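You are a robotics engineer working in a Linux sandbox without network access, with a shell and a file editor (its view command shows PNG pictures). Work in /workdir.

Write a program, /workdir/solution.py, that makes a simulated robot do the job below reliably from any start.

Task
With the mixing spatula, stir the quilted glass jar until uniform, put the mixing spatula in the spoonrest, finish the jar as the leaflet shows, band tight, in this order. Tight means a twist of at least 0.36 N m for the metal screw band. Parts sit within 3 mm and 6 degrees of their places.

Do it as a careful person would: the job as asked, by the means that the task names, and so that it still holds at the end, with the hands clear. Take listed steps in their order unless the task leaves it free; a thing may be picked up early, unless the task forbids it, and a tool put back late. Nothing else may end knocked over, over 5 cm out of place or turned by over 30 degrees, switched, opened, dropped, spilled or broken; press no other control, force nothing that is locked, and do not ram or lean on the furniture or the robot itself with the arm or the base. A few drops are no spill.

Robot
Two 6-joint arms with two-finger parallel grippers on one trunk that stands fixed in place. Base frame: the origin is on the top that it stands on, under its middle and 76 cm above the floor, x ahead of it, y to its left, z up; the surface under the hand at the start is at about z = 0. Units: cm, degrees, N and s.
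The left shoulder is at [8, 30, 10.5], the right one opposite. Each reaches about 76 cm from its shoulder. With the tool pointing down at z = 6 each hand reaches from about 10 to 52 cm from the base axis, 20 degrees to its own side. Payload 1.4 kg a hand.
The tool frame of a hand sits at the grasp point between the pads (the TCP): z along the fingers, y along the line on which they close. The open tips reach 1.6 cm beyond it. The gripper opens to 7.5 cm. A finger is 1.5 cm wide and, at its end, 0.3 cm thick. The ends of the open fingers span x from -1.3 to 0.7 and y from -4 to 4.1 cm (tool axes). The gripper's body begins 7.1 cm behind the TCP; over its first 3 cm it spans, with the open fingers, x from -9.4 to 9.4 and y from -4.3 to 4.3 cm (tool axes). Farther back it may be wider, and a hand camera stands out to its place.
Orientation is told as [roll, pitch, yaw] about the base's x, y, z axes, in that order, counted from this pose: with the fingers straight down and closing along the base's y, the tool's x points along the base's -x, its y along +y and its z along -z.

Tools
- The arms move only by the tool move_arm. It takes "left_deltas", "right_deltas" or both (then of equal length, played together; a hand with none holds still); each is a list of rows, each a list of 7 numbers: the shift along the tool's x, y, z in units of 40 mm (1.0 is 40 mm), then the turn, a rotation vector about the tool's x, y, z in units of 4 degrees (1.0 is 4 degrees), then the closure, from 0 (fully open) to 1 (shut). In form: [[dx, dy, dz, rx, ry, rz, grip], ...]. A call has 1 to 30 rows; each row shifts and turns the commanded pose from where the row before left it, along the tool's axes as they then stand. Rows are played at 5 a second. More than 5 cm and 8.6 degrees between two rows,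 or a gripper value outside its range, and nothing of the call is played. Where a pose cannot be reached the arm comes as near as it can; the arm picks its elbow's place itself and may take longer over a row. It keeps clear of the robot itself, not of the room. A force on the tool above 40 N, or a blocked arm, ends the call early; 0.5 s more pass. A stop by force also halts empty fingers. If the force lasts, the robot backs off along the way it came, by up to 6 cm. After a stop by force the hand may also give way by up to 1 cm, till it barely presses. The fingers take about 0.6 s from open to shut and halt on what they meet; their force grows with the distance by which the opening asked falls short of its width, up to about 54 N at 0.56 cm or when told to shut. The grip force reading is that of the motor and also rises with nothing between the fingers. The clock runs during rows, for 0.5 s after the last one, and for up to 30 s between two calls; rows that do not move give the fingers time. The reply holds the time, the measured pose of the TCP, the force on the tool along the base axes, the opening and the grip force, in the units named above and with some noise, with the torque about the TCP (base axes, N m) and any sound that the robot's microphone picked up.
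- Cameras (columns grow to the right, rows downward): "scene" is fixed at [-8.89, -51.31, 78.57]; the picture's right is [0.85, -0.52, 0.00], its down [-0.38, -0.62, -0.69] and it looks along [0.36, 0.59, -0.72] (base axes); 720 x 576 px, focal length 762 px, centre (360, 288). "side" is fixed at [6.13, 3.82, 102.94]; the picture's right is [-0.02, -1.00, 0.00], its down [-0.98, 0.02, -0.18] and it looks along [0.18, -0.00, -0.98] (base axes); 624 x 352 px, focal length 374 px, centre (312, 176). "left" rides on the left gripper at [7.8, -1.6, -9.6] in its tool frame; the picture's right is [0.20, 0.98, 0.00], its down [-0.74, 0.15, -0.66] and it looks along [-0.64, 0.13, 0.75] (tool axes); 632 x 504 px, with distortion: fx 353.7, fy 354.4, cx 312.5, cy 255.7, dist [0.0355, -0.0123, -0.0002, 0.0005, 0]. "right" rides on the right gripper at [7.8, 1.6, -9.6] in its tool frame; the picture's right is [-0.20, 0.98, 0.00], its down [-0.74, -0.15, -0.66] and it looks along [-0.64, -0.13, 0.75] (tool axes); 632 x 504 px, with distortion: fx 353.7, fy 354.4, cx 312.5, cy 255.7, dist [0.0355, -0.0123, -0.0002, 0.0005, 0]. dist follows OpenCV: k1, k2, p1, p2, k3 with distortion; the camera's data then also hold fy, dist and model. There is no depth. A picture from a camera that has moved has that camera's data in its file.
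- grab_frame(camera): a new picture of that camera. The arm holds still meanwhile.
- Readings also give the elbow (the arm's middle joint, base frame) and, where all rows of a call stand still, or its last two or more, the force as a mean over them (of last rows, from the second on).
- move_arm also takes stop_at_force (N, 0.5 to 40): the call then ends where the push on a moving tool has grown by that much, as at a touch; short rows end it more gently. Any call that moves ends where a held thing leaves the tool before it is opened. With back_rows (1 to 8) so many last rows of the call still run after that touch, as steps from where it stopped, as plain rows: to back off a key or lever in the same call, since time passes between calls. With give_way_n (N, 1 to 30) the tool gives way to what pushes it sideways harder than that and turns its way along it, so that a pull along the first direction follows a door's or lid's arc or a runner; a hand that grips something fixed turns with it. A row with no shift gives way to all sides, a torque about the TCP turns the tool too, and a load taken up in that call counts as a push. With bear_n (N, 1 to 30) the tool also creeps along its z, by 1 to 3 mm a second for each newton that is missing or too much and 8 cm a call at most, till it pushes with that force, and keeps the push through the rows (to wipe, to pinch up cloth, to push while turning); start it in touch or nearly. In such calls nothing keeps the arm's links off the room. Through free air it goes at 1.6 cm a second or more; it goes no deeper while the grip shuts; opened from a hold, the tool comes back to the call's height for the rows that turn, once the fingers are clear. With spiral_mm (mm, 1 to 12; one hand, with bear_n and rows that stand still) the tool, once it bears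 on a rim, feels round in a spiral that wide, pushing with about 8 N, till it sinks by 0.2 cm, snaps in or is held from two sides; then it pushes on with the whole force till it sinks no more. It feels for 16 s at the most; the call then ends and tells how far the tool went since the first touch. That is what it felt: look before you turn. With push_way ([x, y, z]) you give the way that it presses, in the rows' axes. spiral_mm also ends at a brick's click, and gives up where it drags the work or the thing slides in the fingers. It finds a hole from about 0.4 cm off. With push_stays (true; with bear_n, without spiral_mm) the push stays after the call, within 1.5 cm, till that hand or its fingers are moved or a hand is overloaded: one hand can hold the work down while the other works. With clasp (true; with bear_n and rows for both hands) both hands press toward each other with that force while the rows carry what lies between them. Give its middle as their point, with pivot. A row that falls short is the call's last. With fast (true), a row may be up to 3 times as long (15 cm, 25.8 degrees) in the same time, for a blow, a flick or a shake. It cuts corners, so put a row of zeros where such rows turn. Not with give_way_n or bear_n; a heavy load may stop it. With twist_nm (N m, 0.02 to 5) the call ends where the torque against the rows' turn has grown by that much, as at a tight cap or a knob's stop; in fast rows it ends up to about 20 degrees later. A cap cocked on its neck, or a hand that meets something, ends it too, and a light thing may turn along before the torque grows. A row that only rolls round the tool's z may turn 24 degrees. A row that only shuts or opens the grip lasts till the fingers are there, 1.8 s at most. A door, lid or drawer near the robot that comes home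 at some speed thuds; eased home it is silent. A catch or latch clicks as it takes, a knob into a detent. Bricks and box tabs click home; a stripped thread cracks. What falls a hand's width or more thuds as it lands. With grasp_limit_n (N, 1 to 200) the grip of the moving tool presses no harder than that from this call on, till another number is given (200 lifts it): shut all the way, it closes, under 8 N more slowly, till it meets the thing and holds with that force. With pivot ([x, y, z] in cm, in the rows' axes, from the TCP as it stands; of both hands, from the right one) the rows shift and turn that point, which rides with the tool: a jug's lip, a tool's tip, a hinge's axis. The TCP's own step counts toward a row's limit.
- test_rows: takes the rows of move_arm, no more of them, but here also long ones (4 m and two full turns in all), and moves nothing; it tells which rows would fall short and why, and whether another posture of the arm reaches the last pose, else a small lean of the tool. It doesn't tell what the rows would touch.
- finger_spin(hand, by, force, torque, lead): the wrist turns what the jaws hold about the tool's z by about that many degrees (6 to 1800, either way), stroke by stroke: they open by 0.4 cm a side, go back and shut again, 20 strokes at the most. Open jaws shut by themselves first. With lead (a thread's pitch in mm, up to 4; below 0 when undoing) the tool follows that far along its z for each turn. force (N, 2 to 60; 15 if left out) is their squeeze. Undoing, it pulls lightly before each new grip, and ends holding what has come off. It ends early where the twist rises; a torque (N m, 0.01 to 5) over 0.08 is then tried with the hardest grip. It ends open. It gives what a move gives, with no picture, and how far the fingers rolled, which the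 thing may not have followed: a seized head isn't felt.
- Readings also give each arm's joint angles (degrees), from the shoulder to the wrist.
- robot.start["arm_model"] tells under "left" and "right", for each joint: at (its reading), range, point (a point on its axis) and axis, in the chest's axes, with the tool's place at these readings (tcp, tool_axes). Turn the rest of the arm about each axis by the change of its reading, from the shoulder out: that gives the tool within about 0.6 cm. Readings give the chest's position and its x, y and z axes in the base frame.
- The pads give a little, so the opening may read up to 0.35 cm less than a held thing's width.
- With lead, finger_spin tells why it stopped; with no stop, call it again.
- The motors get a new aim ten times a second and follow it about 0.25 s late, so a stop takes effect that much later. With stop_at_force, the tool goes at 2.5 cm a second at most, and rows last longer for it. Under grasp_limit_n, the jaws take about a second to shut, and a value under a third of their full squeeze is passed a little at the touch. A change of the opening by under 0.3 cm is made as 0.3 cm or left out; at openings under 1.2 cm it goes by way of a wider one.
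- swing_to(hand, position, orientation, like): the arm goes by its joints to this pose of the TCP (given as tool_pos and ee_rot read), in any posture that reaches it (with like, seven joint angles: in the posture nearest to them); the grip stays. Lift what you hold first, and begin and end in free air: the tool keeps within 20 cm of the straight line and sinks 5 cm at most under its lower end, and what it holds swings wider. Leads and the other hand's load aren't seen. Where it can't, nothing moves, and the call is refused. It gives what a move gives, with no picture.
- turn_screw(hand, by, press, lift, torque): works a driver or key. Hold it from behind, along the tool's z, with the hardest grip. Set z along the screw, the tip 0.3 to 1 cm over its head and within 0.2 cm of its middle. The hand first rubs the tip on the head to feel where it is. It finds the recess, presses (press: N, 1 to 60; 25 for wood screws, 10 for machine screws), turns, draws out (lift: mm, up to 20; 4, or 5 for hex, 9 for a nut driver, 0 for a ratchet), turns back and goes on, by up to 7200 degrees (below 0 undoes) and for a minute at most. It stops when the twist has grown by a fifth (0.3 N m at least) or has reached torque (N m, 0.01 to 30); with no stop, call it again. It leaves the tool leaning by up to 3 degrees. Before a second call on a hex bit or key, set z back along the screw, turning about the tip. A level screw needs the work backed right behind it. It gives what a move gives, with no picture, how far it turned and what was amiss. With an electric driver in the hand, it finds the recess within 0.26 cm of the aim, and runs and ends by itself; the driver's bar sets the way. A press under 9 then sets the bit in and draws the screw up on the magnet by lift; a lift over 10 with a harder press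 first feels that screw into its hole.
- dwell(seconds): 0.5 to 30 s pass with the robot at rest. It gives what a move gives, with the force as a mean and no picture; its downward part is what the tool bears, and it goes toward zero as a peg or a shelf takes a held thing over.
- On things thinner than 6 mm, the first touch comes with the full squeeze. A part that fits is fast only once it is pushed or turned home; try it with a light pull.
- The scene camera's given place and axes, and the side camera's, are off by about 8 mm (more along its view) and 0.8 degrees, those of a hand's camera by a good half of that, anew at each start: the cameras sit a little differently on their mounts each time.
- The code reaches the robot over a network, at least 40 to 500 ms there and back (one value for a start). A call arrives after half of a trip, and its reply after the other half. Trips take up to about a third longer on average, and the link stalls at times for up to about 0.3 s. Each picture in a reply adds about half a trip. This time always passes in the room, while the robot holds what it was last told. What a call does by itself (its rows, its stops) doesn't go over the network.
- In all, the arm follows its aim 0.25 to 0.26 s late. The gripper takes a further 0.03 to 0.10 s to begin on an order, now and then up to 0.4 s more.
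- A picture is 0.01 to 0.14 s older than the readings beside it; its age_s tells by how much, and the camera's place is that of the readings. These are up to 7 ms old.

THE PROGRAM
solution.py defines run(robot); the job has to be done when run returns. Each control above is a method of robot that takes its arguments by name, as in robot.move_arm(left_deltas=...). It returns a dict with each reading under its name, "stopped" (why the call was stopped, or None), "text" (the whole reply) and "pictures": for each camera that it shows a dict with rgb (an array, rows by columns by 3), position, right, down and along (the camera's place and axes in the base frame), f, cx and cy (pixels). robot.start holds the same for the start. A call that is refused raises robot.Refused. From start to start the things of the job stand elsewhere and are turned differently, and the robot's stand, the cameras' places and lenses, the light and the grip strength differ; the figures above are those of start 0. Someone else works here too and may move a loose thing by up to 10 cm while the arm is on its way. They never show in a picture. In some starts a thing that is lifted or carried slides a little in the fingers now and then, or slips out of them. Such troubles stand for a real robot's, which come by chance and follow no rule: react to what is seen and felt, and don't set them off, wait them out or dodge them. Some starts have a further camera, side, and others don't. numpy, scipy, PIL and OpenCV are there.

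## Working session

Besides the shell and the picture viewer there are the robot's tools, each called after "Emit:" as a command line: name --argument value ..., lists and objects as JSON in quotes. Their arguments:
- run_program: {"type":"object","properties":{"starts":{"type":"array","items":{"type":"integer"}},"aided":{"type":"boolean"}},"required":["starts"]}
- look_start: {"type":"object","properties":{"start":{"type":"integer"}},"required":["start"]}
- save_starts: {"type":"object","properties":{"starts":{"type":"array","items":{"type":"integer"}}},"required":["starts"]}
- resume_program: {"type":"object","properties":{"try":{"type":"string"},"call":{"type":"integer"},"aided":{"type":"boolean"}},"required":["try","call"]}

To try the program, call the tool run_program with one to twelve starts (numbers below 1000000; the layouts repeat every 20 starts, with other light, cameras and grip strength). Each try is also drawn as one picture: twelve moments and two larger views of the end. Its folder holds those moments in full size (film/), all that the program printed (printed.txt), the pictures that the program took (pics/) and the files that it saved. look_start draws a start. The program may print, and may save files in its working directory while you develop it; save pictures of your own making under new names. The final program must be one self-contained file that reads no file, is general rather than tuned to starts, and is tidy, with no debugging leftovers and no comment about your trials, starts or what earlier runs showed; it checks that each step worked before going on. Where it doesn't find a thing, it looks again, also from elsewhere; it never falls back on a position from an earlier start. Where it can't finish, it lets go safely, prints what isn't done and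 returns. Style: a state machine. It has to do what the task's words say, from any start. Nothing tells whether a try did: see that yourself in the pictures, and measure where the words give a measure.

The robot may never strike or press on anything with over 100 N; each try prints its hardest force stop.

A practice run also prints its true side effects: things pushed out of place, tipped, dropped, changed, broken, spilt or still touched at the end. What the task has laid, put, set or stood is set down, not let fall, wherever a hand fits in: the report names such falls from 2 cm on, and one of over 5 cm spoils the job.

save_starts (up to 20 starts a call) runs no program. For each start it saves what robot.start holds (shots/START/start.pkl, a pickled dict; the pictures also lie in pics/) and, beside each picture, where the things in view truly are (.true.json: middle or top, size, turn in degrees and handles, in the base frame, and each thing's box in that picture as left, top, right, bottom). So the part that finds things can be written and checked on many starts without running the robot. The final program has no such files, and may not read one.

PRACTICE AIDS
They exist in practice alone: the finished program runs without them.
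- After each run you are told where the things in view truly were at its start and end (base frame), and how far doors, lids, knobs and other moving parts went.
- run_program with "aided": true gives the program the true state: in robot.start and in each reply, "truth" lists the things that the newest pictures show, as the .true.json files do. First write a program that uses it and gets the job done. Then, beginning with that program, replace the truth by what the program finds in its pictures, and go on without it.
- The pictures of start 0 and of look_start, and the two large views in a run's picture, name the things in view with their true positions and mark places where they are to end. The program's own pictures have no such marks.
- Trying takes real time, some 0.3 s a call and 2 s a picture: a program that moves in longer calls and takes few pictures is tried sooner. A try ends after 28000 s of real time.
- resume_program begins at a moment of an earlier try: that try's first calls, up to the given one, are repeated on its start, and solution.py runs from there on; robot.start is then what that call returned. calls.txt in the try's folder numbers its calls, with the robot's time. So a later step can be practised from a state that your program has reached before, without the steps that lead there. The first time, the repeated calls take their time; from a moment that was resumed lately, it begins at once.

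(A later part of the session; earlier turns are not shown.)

```bash
cd /workdir; wc -l src/*; ls runs | tail -5
```

```text
  104 src/a_geom.py
  421 src/b_arm.py
  109 src/c_calib.py
  277 src/d_vision.py
  177 src/e_things.py
  167 src/f_bench.py
  103 src/g_take.py
  223 src/h_stir.py
  149 src/i_close.py
  220 src/j_dress.py
   70 src/k_machine.py
 2020 total
074_start115
074_start116
074_start117
074_start118
074_start119
```

```bash
cd /workdir; cat src/j_dress.py src/k_machine.py; cat wrap.py; cat tmp/d.py
```

```text
# ---------------------------------------------------------------- the label

PINCH = -0.8                         # a label peels more easily from one side of its middle
FOLD = -0.8 * X                      # where it bends, in its own frame
CREASE = TIP + 0.3 * Z               # and in the tool's


def label_grip(frame, tip, pitch, roll=0.0, width=0.0):
    """The pose of a hand that closes on a label's faces, its lower fingertip at tip."""
    rotation = turn(roll * X) @ turn(pitch * Y) @ hand_turn(5, 90) @ turn(90 * Z)
    return frame @ tips_at(tip, rotation) @ pose(Y * width / 2)


def measure_label(bench, views, least):
    """See how the label stands in the hand: peeling leaves a crease that may spring back."""
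    arm = bench.left
    crease = arm.pose @ bench.crease
    bent = [crease @ pose(0, turn(-bend * Y)) @ pose(-FOLD) for bend in range(-40, 51, 15)]
    fits = [fit_edges(Label.front, guess, views, (0.25, 0.2, 0.2, 4, 7, 0)) for guess in bent]
    label, share = max(fits, key=lambda fit: fit[1])
    arm.held, arm.hold = Label if share > least else None, inverse(arm.pose) @ label
    require(arm.held, "the label is not in the hand")


def hold_board(bench):
    """Press the board down with the right hand's fingertips, inside the collar."""
    arm = bench.right
    tool = tips_at(bench.places[Collar][:3, 3] + (0, 1.4, 2.2), hand_turn(100, 38))
    arm.preset(0)
    arm.travel(arm.posture(shifted(tool, (0, -3, 4))))
    arm.move(tool, speed=5)
    arm.dip(2.7)
    arm.press(27)


def peel(bench, label):
    """Lift the pinched edge and rock it till the glue lets go; tells whether it did."""
    arm = bench.left
    for height, roll in ((1.1, -12), (1.4, 6), (1.7, -16), (1.7, 8), (1.9, -24)):
        arm.move(label_grip(label, (height / 3 - 1.2, PINCH, height), 50, roll), speed=2, still=1)
        bench.rig.feel()
        if arm.force[2] > -2.5:
            return True
    return False


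def take_label(bench, thing):
    """Pinch the label's free edge and peel it off its block."""
    left, right = bench.arms
    if left.held is Label:
        return
    bench.place(Collar)
    label = bench.places[Label] = pose(bench.place(Label)[:3, 3], bench.place(Board)[:3, :3])
    left.preset(3)
    left.travel(left.posture(label_grip(label, (-4, 0, 2.5), 50, width=3), SIDEWAYS))
    hold_board(bench)
    label = bench.measure(Label, [left.look()])
    under = [(-3.2, 1), (-3.2, -1.05), (-1.55, -1.05), (-1.2, 0.25)]
    left.move(*[label_grip(label, (x, PINCH, z), 50, width=3) for x, z in under], speed=3, still=1)
    left.one_sided((2.5, 2, 1.5, 1, 0.5, 0, 0, 0), -1)
    aside = apply(inverse(label) @ left.pose, TIP)[1]
    if not peel(bench, label):
        left.move(label_grip(label, (-1.2, PINCH, 0.4), 50), speed=2)
        left.open(1.5)
        left.move(label_grip(label, (-3.5, PINCH, -0.5), 50, width=1.5), speed=3)
        raise StepFailed("the label does not come off its block")
    left.move(label_grip(label, (-1, PINCH, 3), 50), label_grip(label, (-1, PINCH, 9), 42))
    right.press(0)
    right.shift(4 * Z)
    bench.origins[Label] = label
    bench.crease = inverse(left.pose) @ pose(apply(left.pose, CREASE), label[:3, :3]) @ pose(-aside * Y)
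    measure_label(bench, [left.look()], 0.55)


def label_seat(bench):
    return level(bench.place(Jar)[:3, 3] + Label.seat * Z, bench.ahead)


def aim_label(bench):
    """Bring the label's crease exactly over its place, watched by both cameras.

    Its far edge may rest and slide on the lid meanwhile: only its face sticks.
    """
    def look():
        measure_label(bench, bench.both_views()[1], 0.45)
        return label_seat(bench), apply(arm.hold, FOLD)

    def hovering(pitch):
        tool = label_grip(top, FOLD + 1.8 * Z, pitch)
        return shifted(tool, (apply(top, FOLD) - apply(tool, crease)) * (1, 1, 0))

    arm = bench.left
    bench.watch()
    bench.measure_jar([bench.right.look()])
    arm.travel(arm.posture(label_grip(label_seat(bench), (-1, PINCH, 4.5), 55), arm.goal), still=2)
    top, crease = look()
    arm.move(hovering(45), hovering(78), speed=3, still=1)
    for count in range(1, 5):
        top, crease = look()
        error = (apply(top, FOLD) - apply(arm.pose, crease)) * (1, 1, 0)
        if np.linalg.norm(error) < 0.04 * count:
            break
        arm.settle(shifted(arm.pose, error), crease, 0.04)
    return top


def stick_label(bench, thing):
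    """Set the label's far edge on the lid, lay the rest down and press it on."""
    arm, top = bench.left, aim_label(bench)
    arm.dip(apply(arm.pose, CREASE)[2] - top[2, 3] - 0.2)
    x, y, _ = apply(inverse(top) @ arm.pose, CREASE)
    arm.held = None
    arm.move(label_grip(top, (x, y, 0.1), 94), speed=3, still=1)
    arm.dip(0.3)
    arm.press(9)
    arm.one_sided((0.4, 0.8, 0.8, 1.2, 1.6, 1.6, 1.6), 1)
    let_go(arm, 1.6, 1.5)


def smooth_label(bench, thing):
    """Dab the label down, and see that it lies in the middle of the lid."""
    arm, top = bench.left, label_seat(bench)
    arm.preset(0)
    for x, y in ((0.8, -0.8), (0.8, 0.8), (-1.5, 0.7), (-1.5, -0.7)):
        arm.move(label_grip(top, (x, y, 1.2), 80), label_grip(top, (x, y, 0.3), 80), speed=4)
        arm.dip(0.6)
        arm.press(6)
        let_go(arm, 0, 1.5)
    bench.park(arm)
    view = bench.right.look()
    band = bench.measure_jar([view])
    seat = shifted(band, (Label.seat - Band.seat) * Z)
    label, share = fit_edges(Label.edges[:1], seat, [view], (0.2, 0.2, 0.05, 0, 0, 0))
    if share < Label.least or apart(label, seat) > 0.35:
        bench.flaws.append("stick the label in the middle of the lid")


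# ---------------------------------------------------------------- collar, scoop and vial

def fit_collar(bench, thing):
    """Put the collar over the band, its ears to the left and the right."""
    arm = bench.left
    bench.watch()
    band = come_to_jar(bench, bench.ahead, -4.5 * Y, (0.3, 0.3, 0.2, 4, 1, 5))
    depth = hook(arm, level(band[:3, 3] + Band.size[2] * Z, bench.ahead + 90), 3.7, 12, -90)
    require(depth > 0.45, "the collar did not go over the band")
    bench.crown, bench.places[Jar] = Collar, level(bench.places[Jar][:3, 3], bench.ahead)
    let_go(arm, Collar.room, 2.5)


def seat_collar(bench, thing):
    """Press the collar home with the open fingers."""
    arm, jar = bench.left, bench.place(Jar)
    tool = tips_at(jar[:3, 3] + (Collar.seat + 1.8) * Z, hand_turn(-80, 13))
    arm.preset(6.6)
    arm.travel(arm.posture(shifted(tool, 1.5 * Z)))
    collar = bench.measure_jar([arm.look()])
    arm.move(tips_at(collar[:3, 3] + 1.8 * Z, tool[:3, :3]), speed=4)
    arm.dip(0.6)
    arm.press(22)
    let_go(arm, 6.6, 2.5)
    collar = bench.measure_jar([arm.look()])
    require(collar[2, 3] < bench.table + Collar.seat + 0.6, "the collar is not down")


def find_stem(thing, guess, views):
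    """Fit the held scoop or vial; its warm colour tells its stem from like edges behind it."""
    def fit(depth):
        frame, share = fit_edges(STEM + thing.edges[:3], shifted(guess, depth * sight), views,
                                 (0.15, 0.15, 0.15, 1.5, 3, 0))
        stem = apply(frame, [np.linspace(0.4 * Z, 3 * Z, 12)])
        red, _, blue = np.log([sample(view.rgb, view.project(stem))[0] + 25.0 for view in views]).T
        return frame, share + 0.3 * (degree(red - blue, 0.4).mean(0).min() - 0.8)

    sight = unit(guess[:3, 3] - views[0].camera[:3, 3])
    return max(map(fit, (-0.9, -0.45, 0, 0.45)), key=lambda found: found[1])


def square_collar(bench):
    """The collar turns freely: lead it square by the pin that the left hand holds in its ear."""
    arm = bench.left
    for _ in range(4):
        guess = shifted(bench.places[Jar], Collar.seat * Z)
        collar, share = fit_edges(Collar.edges, guess, [bench.right.look()], (0.3, 0.3, 0.15, 0, 0, 4))
        back = level(0, bench.ahead - yaw_of(collar))
        if share < Collar.least or abs(yaw_of(back)) < 1.5:
            break
        arm.move(collar @ back @ inverse(collar) @ arm.target, speed=2, still=1)
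        bench.places[Jar] = bench.places[Jar] @ level(0, bench.ahead - yaw_of(guess))


def stand_in_ear(bench, thing):
    """Stand the scoop or the vial in its ear of the collar, watched by both cameras."""
    def aim():
        collar, views = bench.both_views()
        bench.note_hold(arm, *find_stem(thing, arm.pose @ first_hold, views))
        return collar @ pose(ear)

    arm, ear = bench.left, np.array([0, thing.ear, Collar.size[2]])
    first_hold = arm.hold
    bench.watch()
    hole = shifted(bench.place(Jar), Collar.seat * Z) @ pose(ear)
    arm.travel(arm.posture(shifted(hole @ inverse(arm.hold), 1.2 * Z)), still=2)
    for _ in range(3):
        hole = aim()
        if apart(hole, arm.pose @ arm.hold) < 0.09 and tilt_of(arm.pose @ arm.hold) < 3:
            break
        tool = shifted(hole @ inverse(arm.hold), 0.5 * Z)
        arm.move(tool, speed=2)
        arm.settle(tool, arm.hold[:3, 3])
    arm.dip((arm.pose @ arm.hold)[2, 3] - hole[2, 3] + 0.7, arm.hold[:3, 3])
    require((arm.pose @ arm.hold)[2, 3] < hole[2, 3] - 0.35, f"the {thing.name} missed its hole")
    arm.move(shifted(hole @ inverse(arm.hold), (0.2 - thing.stem) * Z), speed=2, still=1)
    square_collar(bench)
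    let_go(arm, thing.room, 4.5)
    view = arm.look()
    bench.places[thing] = seat = bench.measure_jar([view]) @ pose(ear - thing.stem * Z)
    require(gap(bench.measure(thing, [view], 0.2), seat)[0] < 0.6, f"the {thing.name} is not home")


# ---------------------------------------------------------------- the state machine

TRIES = 6

# state: (step, its thing, the state to go to if it fails); if it works, the next one follows.
STATES = {
    "survey the table": (lambda bench, thing: bench.survey(), None, "survey the table"),
    "take the spatula": (take_spatula, Spatula, "take the spatula"),
    "stir": (stir, Spatula, "take the spatula"),
    "lay the spatula in the spoonrest": (lay_spatula, Spatula, "take the spatula"),
    "take the lid": (take, Lid, "take the lid"),
    "lay the lid on": (lay_lid, Lid, "take the lid"),
    "centre the lid": (centre_lid, Lid, "centre the lid"),
    "take the band": (take, Band, "take the band"),
    "start the band": (start_band, Band, "centre the lid"),
    "tighten the band": (tighten_band, Band, "tighten the band"),
    "take the label": (take_label, Label, "take the label"),
    "stick the label on": (stick_label, Label, "take the label"),
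    "smooth the label": (smooth_label, Label, "smooth the label"),
    "take the collar": (take, Collar, "take the collar"),
    "fit the collar": (fit_collar, Collar, "take the collar"),
    "seat the collar": (seat_collar, Collar, "seat the collar"),
    "take the scoop": (take, Scoop, "take the scoop"),
    "stand the scoop in its ear": (stand_in_ear, Scoop, "take the scoop"),
    "take the vial": (take, Vial, "take the vial"),
    "stand the vial in its ear": (stand_in_ear, Vial, "take the vial"),
}
ORDER = [*STATES, "done"]


def attempt(action, *arguments):
    """Whether an action worked; if not, say why."""
    try:
        action(*arguments)
    except StepFailed as failure:
        print(f"  {failure}")
        return False
    return True


def work(bench, state):
    """Run the states from one on; gives the state at which it ends."""
    failures = dict.fromkeys(STATES, 0)
    while state != "done":
        step, thing, fallback = STATES[state]
        bench.tries = failures[state]
        if attempt(step, bench, thing):
            state = ORDER[ORDER.index(state) + 1]
            continue
        for arm in bench.arms:
            attempt(back_away, arm)
        failures[state] += 1
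        if failures[state] == TRIES:
            break
        state = fallback
    return state


def finish(bench, state):
    for arm in bench.arms:
        if arm.held:
            attempt(put_back, bench, arm)
        attempt(bench.park, arm)
    undone = bench.flaws + ORDER[ORDER.index(state):-1]
    print("Not done: " + "; ".join(undone) if undone else "The jar is finished.")


def run(robot):
    bench = Bench(robot)
    finish(bench, work(bench, ORDER[0]))
"""instrumented run of the state machine"""
from meas import *
import copy
KEY={'jar':'quilted','lid':'flat metal','band':'screw band','label':'scrub label','collar':'collar','scoop':'scoop','vial':'vial','spatula':'spatula','spoonrest':'spoonrest','board':'board'}
def short(n): return next((k for k,v in KEY.items() if v in n),n)
def go(robot,resume=None,until=None,scene=True,skip=(),edit=None):
    if resume:
        d=load(resume,robot);bench=d['bench'];R=bench.rig.robot;state=d['state']
    else: R=Proxy(robot);bench=Bench(R);state=ORDER[0]
    was={};fits=[];views={};cnt=[0]
    def moved(name=None,kw=None,rep=None):
        for n,t in R.truth.items():
            if n=='lid' or any(a.held and KEY[a.held.name] in n for a in bench.arms): continue
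            c=np.array(t.get('centre',t.get('top')));now=(c,t.get('tilt',0),t.get('yaw',0))
            if n in was and np.linalg.norm(c-was[n][0])<.25 and abs(now[1]-was[n][1])<3 and abs(wrap(now[2]-was[n][2]))<(999 if 'band' in n else 2 if 'quilted' in n else 4): continue
            if n in was: log('      ~',R.n,short(n),c,'y%d t%d'%(now[2],now[1]))
            was[n]=now
    moved();R.hook=moved
    look=Arm.look
    def look2(a):
        v=look(a);v.n=R.n;v.side=a.side;views[v.n]=v;return v
    Arm.look=look2
    fe=core.fit_edges;lc=core.locate
    def fe2(edges,guess,vs,spread,*a,fe=fe,**k):
        F,q=fe(edges,guess,vs,spread,*a,**k);fr=sys._getframe(1)
        if fr.f_code.co_name=='locate': return F,q
        th=fr.f_locals.get('thing') or getattr(fr.f_locals.get('arm'),'held',None)
        name=th.name if th else '?';t=R.T(KEY.get(name,'?'));c=t.get('centre',t.get('top'))
        fits.append(dict(name=name,by=fr.f_code.co_name,edges=edges,guess=guess,F=F,q=q,spread=spread,views=[v.n for v in vs],truth=t))
        if fr.f_code.co_name!='find': log('   fit',len(fits)-1,name,fr.f_code.co_name[7:],[v.side[0]+str(v.n) for v in vs],F[:3,3],'y%.0f t%.0f q%.2f'%(yaw_of(F),tilt_of(F),q),'d%.2f'%gap(F,guess)[0],'T',c,t.get('tilt') or '')
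        return F,q
    import functools;core.fit_edges=fe2;core.locate=functools.partial(fe2,fe=lc)
    fd=Survey.find
    def fd2(s,th,*a,**k):
        F=fd(s,th,*a,**k);t=R.T(KEY.get(th.name,'?'));log('   find',th.name,None if F is None else '%s %d'%(F[:3,3],yaw_of(F)),'T',t.get('centre',t.get('top')),t['yaw']);return F
    Survey.find=fd2
    def traced(owner,name,fmt):
        f=getattr(owner,name)
        def g(*a,**k):
            r=f(*a,**k);log('  ',name,R.n,fmt(a,r));return r
        setattr(owner,name,g)
    traced(Arm,'shut',lambda a,r:'%s %s'%(a[0].opening,a[0].force.round(1)))
    traced(Arm,'one_sided',lambda a,r:a[0].opening)
    traced(Arm,'land',lambda a,r:apply(a[0].pose,TIP)-apply(a[1],TIP))
    traced(Rig,'feel',lambda a,r:(a[0].left.force,a[0].right.force))
    traced(core,'hook',lambda a,r:round(r,2));traced(core,'twist_band',lambda a,r:'%.2f %s jar %s band %s'%(a[0].twist,r-a[1],R.T('quilted')['yaw'],R.T('screw band')['yaw']))
    traced(core,'brown_share',lambda a,r:(round(r,3),R.T('quilted')['centre'],R.T('quilted')['yaw'],time.strftime('%T')));traced(core,'standing_spatula',lambda a,r:(None if r is None else (r[:3,3],r[:3,0]),R.T('spatula')))
    class End(Exception): pass
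    def wrapstep(name,f):
        def g(b,th):
            if name==until: raise End
            cnt[0]+=1;rig=b.rig;rig.robot=None;pickle.dump(dict(rig=rig,bench=b,n=R.n,truth=R.truth,state=name),open('c%d.pkl'%R.n,'wb'));rig.robot=R
            log('==',name,'call',R.n,'t',R.t,time.strftime('%T'))
            if name in skip: return
            try: return f(b,th)
            except StepFailed as e: log('!!',name,R.n,e);print('!',name,R.n,end='');raise
            finally:
                if scene and name!=ORDER[0] and not name.startswith('take'): R.grab_frame(camera='scene')
        return g
    for k,v in list(STATES.items()): STATES[k]=(wrapstep(k,v[0]),)+v[1:]
    try:
        if edit: state=edit(bench) or state
        core.finish(bench,core.work(bench,state))
    except End: print('until',R.n)
    finally:
        log('end call',R.n,'t',R.t,time.strftime('%T'))
        out={}
        for n,v in views.items(): w=copy.copy(v);w.rgb=w.grey=None;out[n]=w
        pickle.dump(dict(fits=fits,views=out),open('fits.pkl','wb'))
def fits_of(run):
    d=pickle.load(open(f'/workdir/runs/{run}/fits.pkl','rb'))
    files={s:sorted(f for f in glob.glob(f'/workdir/runs/{run}/pics/*_{s}.png') if not os.path.basename(f).startswith('000_')) for s in('left','right')}
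    for s in files:
        for v,f in zip([v for n,v in sorted(d['views'].items()) if v.side==s],files[s]): v.file=f
    class V(dict):
        def __getitem__(s,n):
            v=dict.__getitem__(s,n)
            if v.rgb is None: v.rgb=cv2.imread(v.file)[:,:,::-1].copy();v.grey=cv2.cvtColor(v.rgb,cv2.COLOR_RGB2GRAY)
            return v
    return d['fits'],V(d['views'])

def show(run,ks,size=330,cols=4):
    fits,V=fits_of(run);ims=[]
    for k in ks:
        f=fits[k];ims+=[overlay(V[n],f['edges'],f['F'],size) for n in f['views'][:2]]
    montage(ims,cols,size)
import sys;sys.path.insert(0,'/workdir')
import dry2
dry2.BEND=float(sys.argv[2]);dry2.dry(int(sys.argv[1]))
```

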